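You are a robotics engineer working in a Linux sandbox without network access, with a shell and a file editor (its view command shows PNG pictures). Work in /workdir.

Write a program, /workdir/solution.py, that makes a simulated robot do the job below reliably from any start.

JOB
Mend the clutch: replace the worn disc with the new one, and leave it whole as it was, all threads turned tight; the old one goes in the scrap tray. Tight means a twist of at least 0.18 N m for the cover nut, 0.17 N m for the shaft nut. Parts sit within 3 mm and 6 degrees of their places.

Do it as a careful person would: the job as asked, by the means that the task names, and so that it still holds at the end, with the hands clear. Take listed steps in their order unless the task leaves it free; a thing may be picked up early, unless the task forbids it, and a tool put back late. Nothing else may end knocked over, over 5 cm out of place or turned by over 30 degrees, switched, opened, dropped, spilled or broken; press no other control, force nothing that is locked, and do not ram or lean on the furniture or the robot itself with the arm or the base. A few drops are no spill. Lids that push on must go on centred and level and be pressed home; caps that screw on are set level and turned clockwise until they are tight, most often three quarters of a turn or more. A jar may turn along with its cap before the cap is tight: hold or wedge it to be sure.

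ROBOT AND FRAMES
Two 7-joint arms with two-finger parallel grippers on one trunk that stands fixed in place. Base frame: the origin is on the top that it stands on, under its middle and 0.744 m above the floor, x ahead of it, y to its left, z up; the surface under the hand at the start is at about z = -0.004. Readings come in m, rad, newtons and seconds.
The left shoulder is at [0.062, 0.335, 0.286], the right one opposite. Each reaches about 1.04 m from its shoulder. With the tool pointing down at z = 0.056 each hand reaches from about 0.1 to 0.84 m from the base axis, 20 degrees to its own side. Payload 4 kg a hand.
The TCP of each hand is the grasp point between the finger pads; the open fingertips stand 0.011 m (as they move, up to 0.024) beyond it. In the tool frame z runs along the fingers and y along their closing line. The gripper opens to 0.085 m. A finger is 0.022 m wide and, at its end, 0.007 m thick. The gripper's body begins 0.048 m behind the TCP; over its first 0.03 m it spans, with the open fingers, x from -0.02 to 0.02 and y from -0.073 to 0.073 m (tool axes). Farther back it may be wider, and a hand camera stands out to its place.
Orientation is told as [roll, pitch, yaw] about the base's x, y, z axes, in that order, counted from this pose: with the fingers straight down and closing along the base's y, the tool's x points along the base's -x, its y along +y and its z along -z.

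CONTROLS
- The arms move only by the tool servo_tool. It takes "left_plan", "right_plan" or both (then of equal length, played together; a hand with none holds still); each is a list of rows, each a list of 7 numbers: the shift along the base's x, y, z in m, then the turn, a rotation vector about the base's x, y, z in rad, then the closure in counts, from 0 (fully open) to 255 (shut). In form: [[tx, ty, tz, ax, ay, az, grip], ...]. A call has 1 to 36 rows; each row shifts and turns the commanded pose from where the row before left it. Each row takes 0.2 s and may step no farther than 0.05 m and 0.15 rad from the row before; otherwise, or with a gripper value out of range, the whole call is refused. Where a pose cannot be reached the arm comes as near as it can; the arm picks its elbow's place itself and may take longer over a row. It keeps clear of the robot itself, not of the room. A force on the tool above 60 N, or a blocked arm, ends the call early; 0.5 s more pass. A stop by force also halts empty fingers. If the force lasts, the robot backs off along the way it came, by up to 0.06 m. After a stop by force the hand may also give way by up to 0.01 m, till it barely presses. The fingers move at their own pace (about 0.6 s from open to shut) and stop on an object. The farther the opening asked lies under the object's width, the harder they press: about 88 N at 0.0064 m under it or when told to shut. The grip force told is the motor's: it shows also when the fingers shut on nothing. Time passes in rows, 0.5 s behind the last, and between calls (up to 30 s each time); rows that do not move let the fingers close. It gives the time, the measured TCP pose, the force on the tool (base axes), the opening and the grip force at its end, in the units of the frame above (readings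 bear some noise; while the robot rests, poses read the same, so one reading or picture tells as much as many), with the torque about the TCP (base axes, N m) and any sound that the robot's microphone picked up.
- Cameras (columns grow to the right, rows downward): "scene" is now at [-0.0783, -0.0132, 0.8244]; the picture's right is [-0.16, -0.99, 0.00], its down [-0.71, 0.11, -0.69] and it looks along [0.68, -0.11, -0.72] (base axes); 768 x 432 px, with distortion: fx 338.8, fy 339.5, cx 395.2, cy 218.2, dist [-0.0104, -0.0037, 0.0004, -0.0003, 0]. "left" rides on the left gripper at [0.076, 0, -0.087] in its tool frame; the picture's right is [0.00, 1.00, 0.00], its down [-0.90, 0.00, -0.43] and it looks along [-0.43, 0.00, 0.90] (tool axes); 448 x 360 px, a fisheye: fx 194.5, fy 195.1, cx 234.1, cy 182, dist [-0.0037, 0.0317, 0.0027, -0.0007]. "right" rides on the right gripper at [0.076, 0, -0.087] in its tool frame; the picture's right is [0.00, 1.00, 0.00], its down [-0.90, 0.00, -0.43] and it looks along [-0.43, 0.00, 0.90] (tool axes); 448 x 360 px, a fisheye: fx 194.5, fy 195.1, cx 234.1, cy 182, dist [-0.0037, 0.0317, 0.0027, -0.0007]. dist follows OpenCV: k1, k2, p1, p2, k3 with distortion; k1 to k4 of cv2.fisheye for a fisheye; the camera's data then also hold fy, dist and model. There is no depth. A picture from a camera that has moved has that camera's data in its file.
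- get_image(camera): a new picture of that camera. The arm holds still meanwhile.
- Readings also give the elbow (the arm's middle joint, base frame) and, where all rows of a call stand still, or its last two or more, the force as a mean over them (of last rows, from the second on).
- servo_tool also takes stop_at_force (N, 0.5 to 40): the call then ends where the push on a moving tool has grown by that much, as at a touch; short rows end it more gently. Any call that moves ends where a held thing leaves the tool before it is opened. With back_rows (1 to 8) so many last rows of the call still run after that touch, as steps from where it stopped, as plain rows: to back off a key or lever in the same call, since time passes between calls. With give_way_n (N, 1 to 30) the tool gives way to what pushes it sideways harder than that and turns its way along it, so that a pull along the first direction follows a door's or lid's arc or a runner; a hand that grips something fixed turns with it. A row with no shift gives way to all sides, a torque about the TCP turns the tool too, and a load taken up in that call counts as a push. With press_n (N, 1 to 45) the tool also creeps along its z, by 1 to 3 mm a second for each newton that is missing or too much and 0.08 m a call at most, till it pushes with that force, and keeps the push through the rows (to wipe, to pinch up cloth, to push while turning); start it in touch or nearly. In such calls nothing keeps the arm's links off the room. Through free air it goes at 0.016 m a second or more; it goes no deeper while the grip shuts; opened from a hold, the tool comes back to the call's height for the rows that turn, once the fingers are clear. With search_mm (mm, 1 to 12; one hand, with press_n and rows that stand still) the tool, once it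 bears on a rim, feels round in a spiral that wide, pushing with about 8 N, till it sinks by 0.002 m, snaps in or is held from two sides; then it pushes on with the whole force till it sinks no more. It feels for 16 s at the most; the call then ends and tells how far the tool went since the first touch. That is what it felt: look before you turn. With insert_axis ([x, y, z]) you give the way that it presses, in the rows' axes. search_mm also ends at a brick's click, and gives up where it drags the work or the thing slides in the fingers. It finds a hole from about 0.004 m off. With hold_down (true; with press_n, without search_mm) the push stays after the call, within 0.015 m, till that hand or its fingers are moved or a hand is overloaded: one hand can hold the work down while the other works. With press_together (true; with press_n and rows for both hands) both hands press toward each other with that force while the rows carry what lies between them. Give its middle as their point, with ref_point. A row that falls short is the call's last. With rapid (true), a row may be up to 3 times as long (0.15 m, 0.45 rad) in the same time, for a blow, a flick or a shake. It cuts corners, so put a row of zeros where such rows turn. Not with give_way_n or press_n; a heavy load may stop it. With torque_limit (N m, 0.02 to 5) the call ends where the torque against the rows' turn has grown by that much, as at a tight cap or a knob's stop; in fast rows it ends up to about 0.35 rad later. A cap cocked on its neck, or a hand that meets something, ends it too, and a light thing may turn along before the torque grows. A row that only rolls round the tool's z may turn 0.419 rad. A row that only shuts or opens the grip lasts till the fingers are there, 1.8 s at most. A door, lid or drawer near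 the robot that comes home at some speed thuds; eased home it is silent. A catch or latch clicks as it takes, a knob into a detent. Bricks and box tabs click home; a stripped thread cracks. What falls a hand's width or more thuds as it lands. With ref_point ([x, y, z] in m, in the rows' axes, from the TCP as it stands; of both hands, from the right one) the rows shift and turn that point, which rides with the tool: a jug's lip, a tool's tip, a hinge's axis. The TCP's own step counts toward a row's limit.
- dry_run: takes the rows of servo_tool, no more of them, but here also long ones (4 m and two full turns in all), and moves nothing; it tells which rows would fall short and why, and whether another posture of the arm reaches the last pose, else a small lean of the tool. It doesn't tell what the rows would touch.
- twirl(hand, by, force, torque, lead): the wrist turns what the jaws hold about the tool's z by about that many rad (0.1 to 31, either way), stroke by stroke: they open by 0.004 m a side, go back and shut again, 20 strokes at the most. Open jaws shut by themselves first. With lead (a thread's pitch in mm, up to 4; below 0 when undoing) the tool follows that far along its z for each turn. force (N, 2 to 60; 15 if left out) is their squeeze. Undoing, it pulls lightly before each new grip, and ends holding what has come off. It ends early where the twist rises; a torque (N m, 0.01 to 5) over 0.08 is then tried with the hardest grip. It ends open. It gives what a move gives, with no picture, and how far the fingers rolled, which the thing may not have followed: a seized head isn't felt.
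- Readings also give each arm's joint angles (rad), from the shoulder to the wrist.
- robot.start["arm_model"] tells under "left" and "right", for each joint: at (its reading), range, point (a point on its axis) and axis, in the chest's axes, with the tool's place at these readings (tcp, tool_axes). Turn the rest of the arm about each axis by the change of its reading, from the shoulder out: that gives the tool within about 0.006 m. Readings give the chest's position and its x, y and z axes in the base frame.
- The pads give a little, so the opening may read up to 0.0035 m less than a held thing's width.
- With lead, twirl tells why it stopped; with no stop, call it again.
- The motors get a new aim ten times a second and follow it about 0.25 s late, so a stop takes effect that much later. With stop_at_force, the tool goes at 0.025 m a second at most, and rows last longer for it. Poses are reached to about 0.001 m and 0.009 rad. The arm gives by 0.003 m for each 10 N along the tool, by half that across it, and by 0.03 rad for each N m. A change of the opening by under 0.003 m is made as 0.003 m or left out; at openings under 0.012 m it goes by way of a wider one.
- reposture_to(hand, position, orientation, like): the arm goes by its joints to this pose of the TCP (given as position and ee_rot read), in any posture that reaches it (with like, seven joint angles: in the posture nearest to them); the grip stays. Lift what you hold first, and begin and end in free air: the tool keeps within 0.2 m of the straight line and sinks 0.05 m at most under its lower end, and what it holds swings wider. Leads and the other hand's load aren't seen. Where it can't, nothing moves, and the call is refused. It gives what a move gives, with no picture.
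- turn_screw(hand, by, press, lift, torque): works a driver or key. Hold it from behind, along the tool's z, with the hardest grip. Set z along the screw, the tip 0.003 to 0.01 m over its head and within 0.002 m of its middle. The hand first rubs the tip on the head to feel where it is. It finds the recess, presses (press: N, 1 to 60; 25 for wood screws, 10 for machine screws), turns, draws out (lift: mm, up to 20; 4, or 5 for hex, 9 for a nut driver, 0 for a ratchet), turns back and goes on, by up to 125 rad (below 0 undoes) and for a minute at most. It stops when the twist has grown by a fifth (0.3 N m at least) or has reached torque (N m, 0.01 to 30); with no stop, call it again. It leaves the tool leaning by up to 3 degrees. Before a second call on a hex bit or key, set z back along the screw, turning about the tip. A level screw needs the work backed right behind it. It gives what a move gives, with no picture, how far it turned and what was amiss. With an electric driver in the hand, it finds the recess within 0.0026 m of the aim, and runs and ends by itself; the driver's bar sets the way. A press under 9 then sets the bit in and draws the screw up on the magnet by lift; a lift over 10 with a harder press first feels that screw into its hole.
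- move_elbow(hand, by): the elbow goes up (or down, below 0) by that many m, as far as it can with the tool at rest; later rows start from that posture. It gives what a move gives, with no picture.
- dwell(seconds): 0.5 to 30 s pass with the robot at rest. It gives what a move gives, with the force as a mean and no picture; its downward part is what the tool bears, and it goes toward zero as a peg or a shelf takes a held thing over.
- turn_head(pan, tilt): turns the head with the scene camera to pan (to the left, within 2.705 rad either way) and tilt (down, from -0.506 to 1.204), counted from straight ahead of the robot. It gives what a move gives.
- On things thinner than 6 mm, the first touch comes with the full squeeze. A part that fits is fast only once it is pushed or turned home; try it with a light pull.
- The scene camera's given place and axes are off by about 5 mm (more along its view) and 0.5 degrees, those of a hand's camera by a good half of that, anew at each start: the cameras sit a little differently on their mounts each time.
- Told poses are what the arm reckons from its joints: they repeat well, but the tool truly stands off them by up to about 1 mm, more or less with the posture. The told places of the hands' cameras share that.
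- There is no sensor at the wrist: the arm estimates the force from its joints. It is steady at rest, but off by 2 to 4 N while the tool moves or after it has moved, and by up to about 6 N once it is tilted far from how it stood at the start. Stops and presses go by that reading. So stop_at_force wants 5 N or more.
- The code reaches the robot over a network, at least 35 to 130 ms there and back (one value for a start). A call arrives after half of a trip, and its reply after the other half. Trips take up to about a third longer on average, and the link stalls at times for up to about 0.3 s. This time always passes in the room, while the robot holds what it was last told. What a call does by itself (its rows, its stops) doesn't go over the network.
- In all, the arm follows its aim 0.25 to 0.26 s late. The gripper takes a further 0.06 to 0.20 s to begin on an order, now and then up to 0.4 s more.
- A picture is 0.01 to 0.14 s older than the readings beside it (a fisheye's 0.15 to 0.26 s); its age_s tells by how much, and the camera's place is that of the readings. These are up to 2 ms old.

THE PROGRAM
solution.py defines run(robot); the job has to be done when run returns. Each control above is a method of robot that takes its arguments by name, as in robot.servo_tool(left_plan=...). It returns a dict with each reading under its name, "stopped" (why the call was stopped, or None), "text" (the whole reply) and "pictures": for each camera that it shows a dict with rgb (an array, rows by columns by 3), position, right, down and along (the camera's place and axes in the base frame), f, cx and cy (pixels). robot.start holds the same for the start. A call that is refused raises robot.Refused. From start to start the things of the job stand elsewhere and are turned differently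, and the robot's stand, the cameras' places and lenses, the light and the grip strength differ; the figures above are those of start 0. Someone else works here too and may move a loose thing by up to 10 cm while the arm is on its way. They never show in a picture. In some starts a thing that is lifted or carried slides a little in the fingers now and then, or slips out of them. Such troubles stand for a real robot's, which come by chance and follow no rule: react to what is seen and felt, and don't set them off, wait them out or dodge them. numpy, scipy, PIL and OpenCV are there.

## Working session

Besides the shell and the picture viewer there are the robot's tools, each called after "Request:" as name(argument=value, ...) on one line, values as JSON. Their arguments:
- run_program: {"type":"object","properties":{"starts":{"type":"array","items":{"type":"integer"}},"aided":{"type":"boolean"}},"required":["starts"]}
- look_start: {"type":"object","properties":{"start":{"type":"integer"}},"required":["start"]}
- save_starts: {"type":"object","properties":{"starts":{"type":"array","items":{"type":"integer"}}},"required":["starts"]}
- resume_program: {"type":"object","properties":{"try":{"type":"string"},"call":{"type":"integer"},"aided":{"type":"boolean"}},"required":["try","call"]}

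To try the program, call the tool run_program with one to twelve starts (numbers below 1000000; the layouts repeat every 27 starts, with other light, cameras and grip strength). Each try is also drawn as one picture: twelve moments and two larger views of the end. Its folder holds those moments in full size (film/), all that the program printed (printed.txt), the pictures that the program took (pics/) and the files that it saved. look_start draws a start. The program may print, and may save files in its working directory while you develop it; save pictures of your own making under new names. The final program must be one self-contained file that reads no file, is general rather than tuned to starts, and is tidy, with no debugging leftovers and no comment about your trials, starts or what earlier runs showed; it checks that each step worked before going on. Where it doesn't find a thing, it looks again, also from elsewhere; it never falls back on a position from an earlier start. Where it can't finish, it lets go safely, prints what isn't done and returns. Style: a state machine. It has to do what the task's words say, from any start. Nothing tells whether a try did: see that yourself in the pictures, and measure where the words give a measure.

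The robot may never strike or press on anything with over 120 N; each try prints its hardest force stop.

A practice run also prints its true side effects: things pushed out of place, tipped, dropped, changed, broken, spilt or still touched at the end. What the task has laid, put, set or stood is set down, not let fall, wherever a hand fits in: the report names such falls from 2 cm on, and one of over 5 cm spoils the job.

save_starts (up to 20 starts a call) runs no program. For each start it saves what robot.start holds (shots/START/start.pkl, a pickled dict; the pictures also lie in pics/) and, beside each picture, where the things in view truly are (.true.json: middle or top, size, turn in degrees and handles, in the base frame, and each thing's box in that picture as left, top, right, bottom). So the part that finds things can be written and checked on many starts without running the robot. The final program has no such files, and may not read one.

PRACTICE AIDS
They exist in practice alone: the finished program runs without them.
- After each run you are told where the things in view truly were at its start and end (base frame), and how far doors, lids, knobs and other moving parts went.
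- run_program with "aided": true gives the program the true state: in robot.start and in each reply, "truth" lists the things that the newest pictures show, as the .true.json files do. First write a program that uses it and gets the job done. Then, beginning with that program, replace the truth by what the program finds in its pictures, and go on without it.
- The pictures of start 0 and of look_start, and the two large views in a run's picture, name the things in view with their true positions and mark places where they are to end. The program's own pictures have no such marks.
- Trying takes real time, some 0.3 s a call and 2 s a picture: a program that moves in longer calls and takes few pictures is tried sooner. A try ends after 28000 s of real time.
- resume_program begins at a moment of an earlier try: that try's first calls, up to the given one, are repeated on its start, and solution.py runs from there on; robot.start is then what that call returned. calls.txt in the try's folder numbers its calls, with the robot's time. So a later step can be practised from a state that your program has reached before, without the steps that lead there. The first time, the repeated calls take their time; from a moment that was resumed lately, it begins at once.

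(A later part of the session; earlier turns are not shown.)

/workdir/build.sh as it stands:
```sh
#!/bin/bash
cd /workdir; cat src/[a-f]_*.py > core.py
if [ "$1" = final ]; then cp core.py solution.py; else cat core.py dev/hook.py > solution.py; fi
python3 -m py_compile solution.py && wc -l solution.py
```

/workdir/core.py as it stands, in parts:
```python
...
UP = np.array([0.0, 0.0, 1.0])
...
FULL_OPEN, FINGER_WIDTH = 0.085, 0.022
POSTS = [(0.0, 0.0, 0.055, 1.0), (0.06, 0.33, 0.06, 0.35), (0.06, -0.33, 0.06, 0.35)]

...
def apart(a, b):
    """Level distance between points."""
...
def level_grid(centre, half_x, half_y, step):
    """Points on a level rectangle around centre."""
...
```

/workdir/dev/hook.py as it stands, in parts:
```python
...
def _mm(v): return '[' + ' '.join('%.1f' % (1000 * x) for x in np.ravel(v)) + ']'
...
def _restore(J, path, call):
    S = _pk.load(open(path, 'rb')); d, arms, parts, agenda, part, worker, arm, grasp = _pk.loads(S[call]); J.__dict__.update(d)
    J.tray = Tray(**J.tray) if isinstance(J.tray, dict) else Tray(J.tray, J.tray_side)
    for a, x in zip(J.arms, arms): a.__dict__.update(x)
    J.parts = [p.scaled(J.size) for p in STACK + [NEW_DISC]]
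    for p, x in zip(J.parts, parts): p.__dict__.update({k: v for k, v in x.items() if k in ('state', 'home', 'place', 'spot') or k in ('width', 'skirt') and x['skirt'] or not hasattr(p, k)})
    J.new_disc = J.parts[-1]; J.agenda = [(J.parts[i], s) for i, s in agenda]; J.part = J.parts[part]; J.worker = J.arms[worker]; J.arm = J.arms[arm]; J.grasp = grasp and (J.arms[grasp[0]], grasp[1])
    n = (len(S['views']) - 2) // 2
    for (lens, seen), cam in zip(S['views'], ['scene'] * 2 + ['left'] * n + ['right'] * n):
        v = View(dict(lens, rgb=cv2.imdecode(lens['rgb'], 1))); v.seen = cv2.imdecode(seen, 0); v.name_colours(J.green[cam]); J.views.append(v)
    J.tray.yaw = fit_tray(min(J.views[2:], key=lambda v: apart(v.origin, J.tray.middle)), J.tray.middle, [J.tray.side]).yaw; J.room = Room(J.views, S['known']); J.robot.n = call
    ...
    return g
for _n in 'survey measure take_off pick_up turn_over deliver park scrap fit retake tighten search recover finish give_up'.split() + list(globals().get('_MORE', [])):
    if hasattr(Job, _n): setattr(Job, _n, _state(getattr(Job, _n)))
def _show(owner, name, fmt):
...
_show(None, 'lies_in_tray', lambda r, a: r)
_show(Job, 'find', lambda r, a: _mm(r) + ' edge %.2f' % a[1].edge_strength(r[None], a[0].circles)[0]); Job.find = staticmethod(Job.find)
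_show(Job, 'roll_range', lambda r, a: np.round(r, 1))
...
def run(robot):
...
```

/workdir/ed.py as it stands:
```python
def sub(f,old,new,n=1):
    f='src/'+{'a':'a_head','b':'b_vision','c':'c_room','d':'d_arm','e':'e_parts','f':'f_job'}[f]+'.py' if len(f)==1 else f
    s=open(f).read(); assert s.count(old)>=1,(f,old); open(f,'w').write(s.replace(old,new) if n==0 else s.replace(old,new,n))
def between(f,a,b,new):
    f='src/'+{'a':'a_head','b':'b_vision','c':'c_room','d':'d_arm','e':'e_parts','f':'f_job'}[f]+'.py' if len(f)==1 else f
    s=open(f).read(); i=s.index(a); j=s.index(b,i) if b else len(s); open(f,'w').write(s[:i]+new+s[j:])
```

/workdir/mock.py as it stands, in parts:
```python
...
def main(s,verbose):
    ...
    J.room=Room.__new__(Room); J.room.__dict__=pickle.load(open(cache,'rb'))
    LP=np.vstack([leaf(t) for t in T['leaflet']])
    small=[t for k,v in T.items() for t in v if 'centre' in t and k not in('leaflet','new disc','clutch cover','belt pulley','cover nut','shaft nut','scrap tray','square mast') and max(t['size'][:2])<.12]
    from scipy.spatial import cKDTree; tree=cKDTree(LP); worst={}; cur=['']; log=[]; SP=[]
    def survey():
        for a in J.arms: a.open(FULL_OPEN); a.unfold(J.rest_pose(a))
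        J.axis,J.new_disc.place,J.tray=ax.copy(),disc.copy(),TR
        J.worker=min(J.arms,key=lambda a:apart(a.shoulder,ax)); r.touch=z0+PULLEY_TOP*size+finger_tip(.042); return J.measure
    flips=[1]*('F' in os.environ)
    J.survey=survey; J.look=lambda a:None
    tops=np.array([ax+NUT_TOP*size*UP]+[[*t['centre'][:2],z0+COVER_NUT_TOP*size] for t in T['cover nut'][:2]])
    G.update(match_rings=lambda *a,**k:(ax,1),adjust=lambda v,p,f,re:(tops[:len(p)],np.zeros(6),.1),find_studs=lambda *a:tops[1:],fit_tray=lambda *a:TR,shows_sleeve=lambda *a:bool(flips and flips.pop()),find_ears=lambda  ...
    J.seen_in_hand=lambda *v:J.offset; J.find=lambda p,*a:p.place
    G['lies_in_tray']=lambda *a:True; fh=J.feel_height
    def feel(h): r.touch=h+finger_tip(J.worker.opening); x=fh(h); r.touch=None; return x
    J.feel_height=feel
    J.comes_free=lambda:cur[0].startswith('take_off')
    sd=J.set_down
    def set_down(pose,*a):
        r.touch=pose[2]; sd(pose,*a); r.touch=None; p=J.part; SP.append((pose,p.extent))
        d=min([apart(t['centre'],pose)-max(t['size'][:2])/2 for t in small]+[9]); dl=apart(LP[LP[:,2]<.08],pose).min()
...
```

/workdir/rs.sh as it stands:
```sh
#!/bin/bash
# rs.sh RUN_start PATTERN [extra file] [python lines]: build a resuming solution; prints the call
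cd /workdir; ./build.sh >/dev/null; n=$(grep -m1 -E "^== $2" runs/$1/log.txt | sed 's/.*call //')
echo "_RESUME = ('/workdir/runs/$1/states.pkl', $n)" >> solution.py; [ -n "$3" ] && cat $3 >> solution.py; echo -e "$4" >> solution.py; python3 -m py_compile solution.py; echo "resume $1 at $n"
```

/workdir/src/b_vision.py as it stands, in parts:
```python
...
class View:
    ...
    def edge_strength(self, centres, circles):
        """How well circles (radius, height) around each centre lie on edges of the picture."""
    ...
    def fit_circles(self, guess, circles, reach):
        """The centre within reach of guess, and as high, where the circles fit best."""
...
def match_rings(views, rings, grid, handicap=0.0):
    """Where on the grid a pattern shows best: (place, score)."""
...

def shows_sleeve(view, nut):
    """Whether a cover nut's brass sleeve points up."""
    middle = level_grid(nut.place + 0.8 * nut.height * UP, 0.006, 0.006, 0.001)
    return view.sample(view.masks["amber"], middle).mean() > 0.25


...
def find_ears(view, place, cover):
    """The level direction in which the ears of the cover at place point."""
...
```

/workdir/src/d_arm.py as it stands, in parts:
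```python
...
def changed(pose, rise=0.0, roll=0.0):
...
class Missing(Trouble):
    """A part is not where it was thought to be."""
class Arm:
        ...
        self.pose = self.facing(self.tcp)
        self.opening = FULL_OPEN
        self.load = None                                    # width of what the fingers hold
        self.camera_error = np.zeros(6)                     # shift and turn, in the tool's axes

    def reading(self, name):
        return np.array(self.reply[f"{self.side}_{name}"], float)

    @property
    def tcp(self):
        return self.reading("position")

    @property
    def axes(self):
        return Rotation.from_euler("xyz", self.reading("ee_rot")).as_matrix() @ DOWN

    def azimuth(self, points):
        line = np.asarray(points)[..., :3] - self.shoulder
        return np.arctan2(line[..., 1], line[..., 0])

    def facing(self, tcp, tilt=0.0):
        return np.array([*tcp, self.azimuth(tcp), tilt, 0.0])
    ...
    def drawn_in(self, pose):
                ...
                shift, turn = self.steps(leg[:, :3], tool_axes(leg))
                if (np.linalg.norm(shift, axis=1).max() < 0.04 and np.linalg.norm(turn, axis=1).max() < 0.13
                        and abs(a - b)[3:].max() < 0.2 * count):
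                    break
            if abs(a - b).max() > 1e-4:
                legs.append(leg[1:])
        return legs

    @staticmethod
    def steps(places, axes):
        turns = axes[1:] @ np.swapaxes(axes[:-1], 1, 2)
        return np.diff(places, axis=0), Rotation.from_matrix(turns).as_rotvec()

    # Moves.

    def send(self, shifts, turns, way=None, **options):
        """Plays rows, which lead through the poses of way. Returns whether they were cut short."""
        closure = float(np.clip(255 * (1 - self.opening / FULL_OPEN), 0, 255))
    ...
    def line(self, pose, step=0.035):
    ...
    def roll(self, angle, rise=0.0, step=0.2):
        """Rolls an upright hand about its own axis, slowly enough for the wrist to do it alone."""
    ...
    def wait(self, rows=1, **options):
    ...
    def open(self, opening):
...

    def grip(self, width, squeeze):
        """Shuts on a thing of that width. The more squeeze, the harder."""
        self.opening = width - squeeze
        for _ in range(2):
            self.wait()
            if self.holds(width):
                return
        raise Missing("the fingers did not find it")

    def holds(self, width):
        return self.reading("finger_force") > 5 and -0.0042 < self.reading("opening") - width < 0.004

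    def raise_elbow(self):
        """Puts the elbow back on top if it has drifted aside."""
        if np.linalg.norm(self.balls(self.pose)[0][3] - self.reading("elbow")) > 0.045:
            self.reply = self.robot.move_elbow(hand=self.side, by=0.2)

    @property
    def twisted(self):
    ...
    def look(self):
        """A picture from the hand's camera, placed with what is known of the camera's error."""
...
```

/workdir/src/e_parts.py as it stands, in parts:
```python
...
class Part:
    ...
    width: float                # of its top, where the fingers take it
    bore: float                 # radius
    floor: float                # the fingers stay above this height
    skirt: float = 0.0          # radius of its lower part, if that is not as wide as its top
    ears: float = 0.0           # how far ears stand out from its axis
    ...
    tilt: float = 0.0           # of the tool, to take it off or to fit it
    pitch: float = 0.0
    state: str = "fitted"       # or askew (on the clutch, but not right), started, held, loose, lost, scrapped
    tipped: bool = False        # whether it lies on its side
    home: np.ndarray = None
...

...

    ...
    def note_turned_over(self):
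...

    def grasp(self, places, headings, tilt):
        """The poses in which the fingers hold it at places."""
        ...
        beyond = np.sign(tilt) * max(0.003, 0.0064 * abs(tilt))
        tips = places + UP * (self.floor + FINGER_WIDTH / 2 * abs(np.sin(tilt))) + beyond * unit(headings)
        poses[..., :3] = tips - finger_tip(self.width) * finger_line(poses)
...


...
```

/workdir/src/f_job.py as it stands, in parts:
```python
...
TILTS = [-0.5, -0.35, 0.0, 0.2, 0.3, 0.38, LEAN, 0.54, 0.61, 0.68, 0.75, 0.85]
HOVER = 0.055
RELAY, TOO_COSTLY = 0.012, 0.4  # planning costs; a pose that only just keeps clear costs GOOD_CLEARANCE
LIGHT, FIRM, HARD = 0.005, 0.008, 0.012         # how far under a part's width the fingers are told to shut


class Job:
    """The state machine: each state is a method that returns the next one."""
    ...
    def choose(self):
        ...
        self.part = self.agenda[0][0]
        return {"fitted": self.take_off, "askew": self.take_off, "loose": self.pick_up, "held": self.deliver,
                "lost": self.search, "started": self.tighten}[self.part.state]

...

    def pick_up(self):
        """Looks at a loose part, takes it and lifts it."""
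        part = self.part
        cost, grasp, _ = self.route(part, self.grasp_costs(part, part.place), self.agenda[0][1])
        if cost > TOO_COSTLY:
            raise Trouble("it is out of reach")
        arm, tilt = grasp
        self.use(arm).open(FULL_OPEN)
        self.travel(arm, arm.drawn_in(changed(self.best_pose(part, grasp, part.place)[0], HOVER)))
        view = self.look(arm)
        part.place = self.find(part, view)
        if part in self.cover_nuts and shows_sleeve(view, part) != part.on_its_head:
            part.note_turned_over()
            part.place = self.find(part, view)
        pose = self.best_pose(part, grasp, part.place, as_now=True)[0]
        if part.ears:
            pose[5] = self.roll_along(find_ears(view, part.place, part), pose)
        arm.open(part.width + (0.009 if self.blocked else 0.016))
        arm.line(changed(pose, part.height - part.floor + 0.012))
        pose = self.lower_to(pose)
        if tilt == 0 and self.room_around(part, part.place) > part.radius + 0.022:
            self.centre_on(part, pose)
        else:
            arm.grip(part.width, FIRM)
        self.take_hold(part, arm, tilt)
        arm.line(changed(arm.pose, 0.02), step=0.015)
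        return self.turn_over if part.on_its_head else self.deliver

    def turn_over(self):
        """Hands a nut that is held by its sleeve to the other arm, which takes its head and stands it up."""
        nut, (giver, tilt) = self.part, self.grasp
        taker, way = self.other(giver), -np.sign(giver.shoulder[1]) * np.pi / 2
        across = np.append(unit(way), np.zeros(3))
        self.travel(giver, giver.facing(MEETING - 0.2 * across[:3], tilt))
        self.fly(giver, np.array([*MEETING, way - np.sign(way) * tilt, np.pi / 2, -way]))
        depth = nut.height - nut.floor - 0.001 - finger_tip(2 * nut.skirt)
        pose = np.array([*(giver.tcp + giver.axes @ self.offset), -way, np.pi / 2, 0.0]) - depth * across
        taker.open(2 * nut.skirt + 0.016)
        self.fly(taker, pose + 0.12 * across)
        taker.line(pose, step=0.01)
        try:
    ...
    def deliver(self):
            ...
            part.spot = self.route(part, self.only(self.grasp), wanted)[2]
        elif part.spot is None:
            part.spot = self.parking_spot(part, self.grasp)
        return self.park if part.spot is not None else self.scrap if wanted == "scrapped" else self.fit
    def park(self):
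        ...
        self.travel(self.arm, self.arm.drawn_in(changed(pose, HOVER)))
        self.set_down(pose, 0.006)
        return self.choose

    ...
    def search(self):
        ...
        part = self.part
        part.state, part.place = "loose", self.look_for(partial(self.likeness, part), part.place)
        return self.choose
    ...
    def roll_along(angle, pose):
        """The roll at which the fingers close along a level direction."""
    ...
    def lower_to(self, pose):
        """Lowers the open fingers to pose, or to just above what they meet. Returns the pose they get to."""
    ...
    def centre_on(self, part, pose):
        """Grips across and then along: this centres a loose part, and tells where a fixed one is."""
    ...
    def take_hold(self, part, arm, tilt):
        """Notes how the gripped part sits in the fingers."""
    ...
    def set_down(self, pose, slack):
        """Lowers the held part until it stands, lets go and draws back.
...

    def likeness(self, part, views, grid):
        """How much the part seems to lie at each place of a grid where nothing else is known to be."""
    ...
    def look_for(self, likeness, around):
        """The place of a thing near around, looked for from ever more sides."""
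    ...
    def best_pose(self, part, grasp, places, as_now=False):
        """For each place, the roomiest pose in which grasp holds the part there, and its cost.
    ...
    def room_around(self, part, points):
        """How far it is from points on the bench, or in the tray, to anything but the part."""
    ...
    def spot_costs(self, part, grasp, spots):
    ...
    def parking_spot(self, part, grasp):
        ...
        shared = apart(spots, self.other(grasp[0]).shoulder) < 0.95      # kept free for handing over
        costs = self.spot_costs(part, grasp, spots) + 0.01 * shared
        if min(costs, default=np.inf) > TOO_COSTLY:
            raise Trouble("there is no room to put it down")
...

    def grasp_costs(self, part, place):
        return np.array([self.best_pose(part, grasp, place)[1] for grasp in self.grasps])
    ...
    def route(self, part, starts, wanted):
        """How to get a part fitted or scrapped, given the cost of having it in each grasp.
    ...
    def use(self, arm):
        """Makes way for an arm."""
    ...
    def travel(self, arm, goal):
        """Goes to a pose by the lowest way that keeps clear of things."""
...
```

```bash
cd /workdir && python3 - <<'E'
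exec(open('ed.py').read())
between('e','''    @property
    def attitudes(self):''','    def grasp(','''    @property
    def attitudes(self):
        """The part as it may lie: on a face or, if it is small, on its side."""
        return [replace(self, tipped=False)] + [replace(self, tipped=True)] * self.small

''')
sub('e','''    @property
    def flared(self):''','''    @property
    def small(self):
        return bool(self.radius < 0.02)

    @property
    def flared(self):''')
sub('e','''    state: str = "fitted"       # or askew (on the clutch, but not right), started, held, loose, lost, scrapped
''','''    state: str = "fitted"       # or askew (on the clutch, but not right), started, held, loose, lost, found, scrapped
''')
sub('f','''        return {"fitted": self.take_off, "askew": self.take_off, "loose": self.pick_up, "held": self.deliver,
                "lost": self.search, "started": self.tighten}[self.part.state]''','''        return {"fitted": self.take_off, "askew": self.take_off, "loose": self.pick_up, "found": self.pick_up,
                "held": self.deliver, "lost": self.search, "started": self.tighten}[self.part.state]''')
sub('f','part.state, part.place = "loose", self.look_for(','part.state, part.place = "found", self.look_for(')
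between('f','    def pick_up(self):','    def turn_over(self):','''    def pick_up(self):
        """Looks at a loose part, takes it and lifts it."""
        part = self.part
        arm, tilt = grasp = self.grasp_for(part)
        self.use(arm).open(FULL_OPEN)
        self.travel(arm, arm.drawn_in(changed(self.best_pose(part, grasp, part.place)[0], HOVER)))
        view = self.look(arm)
        self.inspect(part, view)
        pose = self.best_pose(part, grasp, part.place, as_now=True)[0]
        if part.ears:
            pose[5] = self.roll_along(find_ears(view, part.place, part), pose)
        arm.open(part.width + (0.009 if self.blocked and not part.tipped else 0.016))
        arm.line(changed(pose, part.height - part.floor + 0.012 + 0.012 * part.tipped))
        pose = self.lower_to(pose)
        self.grasp = grasp
        if part.tipped:
            return self.stand_up
        if tilt == 0 and self.room_around(part, part.place) > part.radius + 0.022:
            self.centre_on(part, pose)
        else:
            arm.grip(part.width, FIRM)
        self.take_hold(part, arm, tilt)
        arm.line(changed(arm.pose, 0.02), step=0.015)
        return self.turn_over if part.on_its_head else self.deliver

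    def stand_up(self):
        """Takes a part that lies on its side by its rim, to set it down with the hand tilted another way."""
        part, (arm, tilt) = self.part, self.grasp
        width = arm.close_on(part.height)
        if width < part.width - 0.004 and tilt == 0:
            arm.open(part.width + 0.016)
            arm.roll(-np.pi / 2)
            width = arm.close_on(part.height)
        arm.load, part.state = width, "held"
        self.offset = arm.axes.T @ (part.place + part.radius * UP - arm.tcp)
        self.grasp = (arm, 0.0 if tilt else TIPPING)
        arm.line(changed(arm.pose, 0.02), step=0.015)
        return self.retake

''')
between('f','''    @staticmethod
    def find(part, view):''','    def likeness(','''    def inspect(self, part, view):
        """Sees from close by where exactly a loose part is, and how it lies."""
        grid = level_grid(part.place, part.radius + 0.04, part.radius + 0.04, 0.002)
        too_far = 2.0 * (apart(grid, part.place) > 0.018)
        part.tipped = False
        place, score = match_rings([view], part.rings, grid, too_far)
        if part in self.cover_nuts and shows_sleeve(view, place, part) != part.on_its_head:
            part.note_turned_over()
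            place, score = match_rings([view], part.rings, grid, too_far)
        place = view.fit_circles(place, part.circles, 0.005)
        if part.small and (score < 0.62 or view.edge_strength(place[None], part.circles)[0] < 0.38):
            if part.on_its_head:
                part.note_turned_over()
            part.tipped = True
            place, score = match_rings([view], part.rings, grid, too_far)
        if score < (1.0 if part.tipped else 0.62):
            raise Missing("it is not where it was")
        part.place = place

''')
sub('b','''def shows_sleeve(view, nut):
    """Whether a cover nut's brass sleeve points up."""
    middle = level_grid(nut.place +''','''def shows_sleeve(view, place, nut):
    """Whether the brass sleeve of the cover nut at place points up."""
    middle = level_grid(place +''')
sub('f','''    def grasp_costs(self, part, place):''','''    def grasp_for(self, part):
        """The best grasp to pick a part up with, given what is to be done with it."""
        costs, wanted = self.grasp_costs(part, part.place), self.agenda[0][1]
        if part.tipped or part.on_its_head or wanted == "loose":
            costs += [0.02 * (tilt != 0 and part.tipped) + 0.01 * (arm is not self.worker) for arm, tilt in self.grasps]
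            cost, grasp = costs.min(), self.grasps[costs.argmin()]
        else:
            cost, grasp, _ = self.route(part, costs, wanted)
        if cost > TOO_COSTLY:
            raise Missing("it is out of reach")
        return grasp

    def grasp_costs(self, part, place):''')
sub('f','''        elif part.spot is None:
''','''        elif part.spot is None or self.failures:
''')
sub('f','HOVER = 0.055\n','TIPPING = 1.2                   # a part on its side falls on its face when it is tilted this far\nHOVER = 0.055\n')
between('d','    def grip(self, width, squeeze):','    def holds(','''    def grip(self, width, squeeze):
        """Shuts on a thing of that width. The more squeeze, the harder."""
        self.opening = width - squeeze
        for _ in range(2):
            self.wait()
            if self.holds(width):
                return
        raise Missing("the fingers did not find it")

    def close_on(self, least):
        """Shuts on a thing that is at least so wide, and returns its width."""
        self.opening = least - LIGHT
        self.wait(rows=4)
        if self.reading("finger_force") < 5:
            raise Missing("the fingers did not find it")
        return float(self.reading("opening"))

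''')
sub('f','LIGHT, FIRM, HARD = 0.005, 0.008, 0.012         # how far under a part\'s width the fingers are told to shut\n','')
sub('a','POSTS = [','LIGHT, FIRM, HARD = 0.005, 0.008, 0.012         # how far under a part\'s width the fingers are told to shut\nPOSTS = [')
sub('dev/hook.py',"""_show(Job, 'find', lambda r, a: _mm(r) + ' edge %.2f' % a[1].edge_strength(r[None], a[0].circles)[0]); Job.find = staticmethod(Job.find)""","""_show(Job, 'inspect', lambda r, a: _mm(a[1].place) + ' edge %.2f' % a[2].edge_strength(a[2].fit_circles(a[1].place, a[1].circles, .005)[None], a[1].circles)[0] + ' TIPPED' * a[1].tipped + ' HEAD' * a[1].on_its_head)""")
sub('dev/hook.py',"pick_up turn_over","pick_up stand_up turn_over")
sub('mock.py',"J.find=lambda p,*a:p.place","J.inspect=lambda p,*a:(p.note_turned_over() if p in J.cover_nuts and flips and flips.pop() else setattr(p,'tipped',bool(p.small and p.name in os.environ.get('T','') and tips and tips.pop())))")
sub('mock.py',"    flips=[1]*","    tips=[1,1]; flips=[1]*")
E
./build.sh; T=spring python3 mock.py 0 7 9 17 21 25 & T="cover nut" python3 mock.py 0 7 9 17 21 25 > /tmp/b.txt; wait; cat /tmp/b.txt
```

```text
1665 solution.py
0 right cpu 9 min 28 {} ['worn disR0.5@0.72,-0.15', 'worn disL0.4@0.77,0.14', 'springR0.0@0.74,-0.16', 'springR1.2@0.71,-0.65', 'springR0.8@0.83,-0.18']
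7 left cpu 6 min 39 {} ['worn disL0.5@0.20,-0.01', 'springL0.0@0.20,-0.26', 'springL1.2@0.12,-0.21', 'springL0.5@0.12,-0.15']
17 right cpu 13 min 34 {} ['worn disR0.5@0.74,-0.06', 'springR0.0@0.38,-0.08', 'springR1.2@0.93,-0.51', 'springR0.8@0.85,-0.11']
21 left cpu 12 min 32 {} ['worn disL0.5@0.16,-0.07', 'springL0.0@0.18,0.56', 'springL1.2@0.41,0.74', 'springL0.8@0.39,0.75']
25 right cpu 7 min 39 {} ['worn disR0.5@0.17,0.07', 'springR0.0@0.20,-0.12', 'springR1.2@0.12,0.19', 'springR0.8@0.12,0.17']
0 right cpu 6 min 28 {} ['worn disR0.5@0.72,-0.15', 'worn disL0.4@0.77,0.14', 'cover nuR1.2@0.79,-0.57', 'cover nuR0.0@0.72,-0.48']
7 left cpu 7 min 39 {} ['worn disL0.5@0.20,-0.01', 'cover nuL1.2@0.12,-0.21', 'cover nuL0.0@0.30,0.42', 'cover nuL-0.3@0.30,0.44']
17 right cpu 9 min 34 {} ['worn disR0.5@0.74,-0.06', 'cover nuR1.2@0.91,-0.51', 'cover nuR0.0@0.74,-0.48']
21 left cpu 7 min 28 {} ['worn disL0.5@0.16,-0.07', 'cover nuL1.2@0.37,0.68', 'cover nuL1.2@0.37,0.68']
25 right cpu 7 min 39 {} ['worn disR0.5@0.17,0.07', 'cover nuR1.2@0.12,0.19', 'cover nuR0.0@0.20,-0.12', 'cover nuL0.0@0.20,-0.12']
```

```bash
cd /workdir && python3 - <<'E'
exec(open('ed.py').read())
sub('e','''        tips = places + UP * (self.floor + FINGER''','''        floor = self.radius - 0.01 if self.tipped else self.floor
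        tips = places + UP * (floor + FINGER''')
sub('f','''        arm.line(changed(pose, part.height - part.floor + 0.012 + 0.012 * part.tipped))''','''        arm.line(changed(pose, (part.width if part.tipped else part.height - part.floor) + 0.012))''')
sub('f','''        self.set_down(pose, 0.006)
''','''        self.set_down(pose, 0.012 if part.tipped else 0.006)
        part.tipped &= self.grasp[1] != TIPPING
''')
sub('f','''        costs = self.spot_costs(part, grasp, spots) + 0.01 * shared
''','''        costs = self.spot_costs(part, grasp, spots) + 0.01 * shared * (grasp[0] is self.worker)
        if grasp != (self.worker, part.tilt):
            costs += np.minimum(self.spot_costs(part, (self.worker, part.tilt), spots), 2 * RELAY)
''')
sub('dev/hook.py',"if k in ('state', 'home', 'place', 'spot') or k in ('width', 'skirt') and x['skirt'] or","if k in ('state', 'home', 'place', 'spot', 'tipped') or k in ('width', 'skirt') and x['skirt'] or")
E
cat > dev/one.py <<'E'

def _MAIN(J):
    J.agenda = J.agenda[:globals().get('_N', 1)]; J.run()
E
./rs.sh 024_start71 'search spring' dev/one.py
```

```text
resume 024_start71 at 471
```

Request:
resume_program(try="024_start71", call=471, aided=true)

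```text
start 71: the program ran to its end; ended at 946 s after 95 calls; force stops 0; side effects: none; picture: runs/025_start71/film.png
truly, at the start (base frame, m): new disc middle [0.735, 0.154, 0.0], turned -81.0 degrees; clutch cover middle [0.703, -0.29, 0.058], turned 96.0 degrees; belt pulley middle [0.703, -0.29, 0.1], turned 96.0 degrees; cover nut middle [0.71, -0.363, 0.052], turned -132.0 degrees; cover nut middle [0.696, -0.216, 0.051], turned 96.0 degrees; shaft nut middle [0.703, -0.29, 0.116], turned 96.0 degrees; leaflet middle [0.521, -0.381, 0.114], turned 94.0 degrees; leaflet middle [0.526, 0.065, 0.114], turned -84.0 degrees; tension nut middle [0.321, -0.282, 0.007], turned -84.0 degrees; tension nut middle [0.327, -0.342, 0.007], turned -84.0 degrees; tension nut middle [0.333, -0.402, 0.007], turned -84.0 degrees; beehive spring middle [0.261, -0.288, 0.007], turned -84.0 degrees; beehive spring middle [0.267, -0.348, 0.007], turned -84.0 degrees; spring board middle [0.267, -0.348, -0.005], turned -84.0 degrees; beehive spring middle [0.273, -0.408, 0.007], turned -84.0 degrees; felt washer middle [0.282, 0.105, 0.009], turned -84.0 degrees
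truly, at the end (base frame, m): 
The new disc is in, the nuts are tight and the worn disc lies in the scrap tray.
```

```bash
cd /workdir && cat > br.sh <<'E'
#!/bin/bash
# brief: states, findings, truths and touches
grep -E '^(==|!!|Trace|[A-Za-z]*Error|  File)|\.\. |T\[|TOUCH|DROP' $(ls -d runs/$1* | tail -1)/log.txt | grep -v '^== deliver' | sed 's/ F[-0-9,]* Tz[-0-9.]*//; s/stopped in row//; s/^\(#[0-9]* .\).*> /\1 /' | cut -c1-130 | sed -n "${2:-1},${3:-90}p"
E
chmod +x br.sh; ./br.sh 025; ./rs.sh 024_start75 'search cover nut' dev/one.py
```

```text
  .. fit_tray Tray(middle=array([ 0.74241181, -0.04965926, -0.00971107]), side=np.float64(0.14400000000000002), yaw=np.float64(1.3
== search spring t=0 call 471
#477 r [712.7 -326.9 360.3] w85.1 g0 T[882 -172 -14] y-16 t90
== pick_up spring t=816 call 480
  .. route (0.0, 'right', 0.47, None)
  .. match_rings [882.6 -171.7 -9.7] 0.57
  .. match_rings [878.6 -173.7 -9.7] 1.20
  .. inspect [878.6 -173.7 -9.7] edge 0.41 TIPPED
== stand_up spring t=828 call 488
#489 r [870.3 -175.5 19.2] w16.6 g41 T[886 -173 -15] y5 t92
#490 r [870.6 -175.6 39.4] w16.6 g41 T[886 -173 5] y5 t92
== retake spring t=831 call 490
  .. parking_spot ('spring', '[380.0 -120.0]')
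== park spring t=831 call 490
#491 r [830.6 -183.0 346.2] w16.6 g41 T[846 -181 312] y5 t92
#492 r [380.1 -120.0 346.4] w16.6 g41 T[374 -117 311] y123 t93
#493 r [380.1 -119.6 70.8] w16.6 g40 T[374 -117 35] y122 t93
#494 r [379.7 -120.3 44.3] w16.6 g41 T[374 -118 9] y124 t93
#495 r [379.9 -120.1 24.4] w16.6 g41 T[374 -118 -11] y127 t93  7: TOUCH
#496 r [380.0 -120.0 24.4] w38.1 g0 T[383 -121 -15] y157 t90
== pick_up spring t=847 call 498
  .. match_rings [381.9 -122.3 -9.7] 0.68
  .. match_rings [377.9 -120.3 -9.7] 1.20
  .. inspect [377.9 -120.3 -9.7] edge 0.34 TIPPED
== stand_up spring t=855 call 506
#507 r [378.0 -120.1 16.8] w16.6 g41 T[382 -122 -15] y160 t90
#508 r [378.0 -120.1 16.8] w40.0 g0 T[385 -123 -14] y160 t90
#509 r [377.6 -120.0 17.1] w40.0 g0 T[384 -123 -15] y159 t90
#510 r [377.8 -120.4 16.9] w23.0 g83 T[378 -121 -15] y159 t90
#511 r [377.6 -120.7 36.9] w23.0 g83 T[378 -121 5] y159 t90
== retake spring t=863 call 511
  .. parking_spot ('spring', '[940.0 -460.0]')
== park spring t=863 call 511
#513 r [377.9 -120.9 342.0] w23.0 g83 T[378 -121 310] y159 t90
#514 r [925.3 -457.9 341.9] w23.0 g83 T[939 -460 322] y50 t159
#515 r [925.6 -458.4 67.0] w23.0 g83 T[939 -460 47] y50 t159
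#516 r [925.6 -457.3 65.8] w23.0 g83 T[939 -459 46] y50 t159
#517 r [925.1 -457.4 38.8] w23.0 g83 T[938 -459 19] y50 t159
#518 r [925.7 -457.7 9.6] w23.0 g83 T[939 -460 -10] y50 t159  9: TOUCH
#519 r [925.7 -457.7 9.4] w38.1 g0 T[938 -460 -10] y48 t180
== pick_up spring t=881 call 521
  .. route (0.019, 'right', 0.68, '[880.0 -160.0 -9.7]')
  .. match_rings [939.2 -459.7 -9.7] 0.98
  .. inspect [939.2 -459.0 -9.7] edge 0.51
#531 r [928.3 -457.2 17.3] w23.7 g58 T[939 -459 -10] y48 t180
  .. seen_in_hand [-8.7 0.4 27.7] offset [-8.5 0.2 27.9]
#534 r [927.8 -457.4 35.6] w23.7 g58 T[938 -459 8] y48 t179
  .. route (0.018, 'right', 0.68, '[880.0 -160.0 -9.7]')
== park spring t=897 call 534
#535 r [928.3 -457.9 72.7] w23.7 g58 T[938 -459 45] y48 t179
#536 r [869.1 -162.4 72.5] w23.7 g57 T[879 -161 45] y68 t180
#537 r [868.9 -161.8 45.5] w23.7 g57 T[879 -160 18] y68 t180
#538 r [870.2 -161.3 17.5] w23.7 g57 T[880 -159 -10] y68 t180  9: TOUCH
#539 r [869.1 -162.4 17.5] w38.4 g0 T[879 -160 -10] y68 t180
== pick_up spring t=910 call 541
  .. route (0.0, 'right', 0.47, None)
  .. match_rings [878.7 -161.1 -9.7] 0.98
  .. inspect [881.1 -160.1 -9.7] edge 0.54
  .. seen_in_hand [-6.6 0.3 28.1] offset [-6.0 0.6 28.4]
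#553 r [873.6 -161.9 38.8] w23.7 g51 T[880 -161 10] y68 t180
  .. route (0.0, 'right', 0.47, None)
== fit spring t=922 call 553
#554 r [873.1 -161.8 188.1] w23.7 g51 T[879 -161 160] y68 t180
#555 r [696.5 -293.2 188.6] w23.7 g51 T[701 -290 160] y90 t180
#557 r [696.9 -293.4 164.3] w23.7 g51 T[702 -290 136] y90 t180
  .. seen_in_hand [-6.6 -0.1 28.1] offset [-6.6 0.0 28.1]
#560 r [696.8 -293.0 152.8] w23.7 g51 T[702 -290 125] y90 t180
#561 r [698.0 -292.6 71.9] w23.7 g51 T[703 -289 44] y90 t180  18: TOUCH
== finish spring t=939 call 564
!! The new disc is in, the nuts are tight and the worn disc lies in the scrap tray.
resume 024_start75 at 325
```

```bash
cd /workdir && ls && wc -l src/*.py && cat rs.sh && cat dev/one.py
```

```text
__pycache__
all.sh
br.sh
build.sh
clr.py
core.py
dev
drops.py
ds.py
ed.py
elb.py
elb2.py
ev.py
ev1.py
lg.sh
lst.py
mock.py
mont.py
moved.py
off.py
ov.py
pics
rmap.py
rs.sh
runs
shots
slide.py
solution.py
src
src_017
src_023
start0
t1.py
t2.py
t20.py
t21.py
t3.py
t4.py
t5.py
t6.py
t7.py
t8.py
truth.pkl
tw.py
v
why.py
   71 src/a_head.py
  226 src/b_vision.py
   70 src/c_room.py
  273 src/d_arm.py
  101 src/e_parts.py
  830 src/f_job.py
 1571 total
#!/bin/bash
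# rs.sh RUN_start PATTERN [extra file] [python lines]: build a resuming solution; prints the call
cd /workdir; ./build.sh >/dev/null; n=$(grep -m1 -E "^== $2" runs/$1/log.txt | sed 's/.*call //')
echo "_RESUME = ('/workdir/runs/$1/states.pkl', $n)" >> solution.py; [ -n "$3" ] && cat $3 >> solution.py; echo -e "$4" >> solution.py; python3 -m py_compile solution.py; echo "resume $1 at $n"

def _MAIN(J):
    J.agenda = J.agenda[:globals().get('_N', 1)]; J.run()
```

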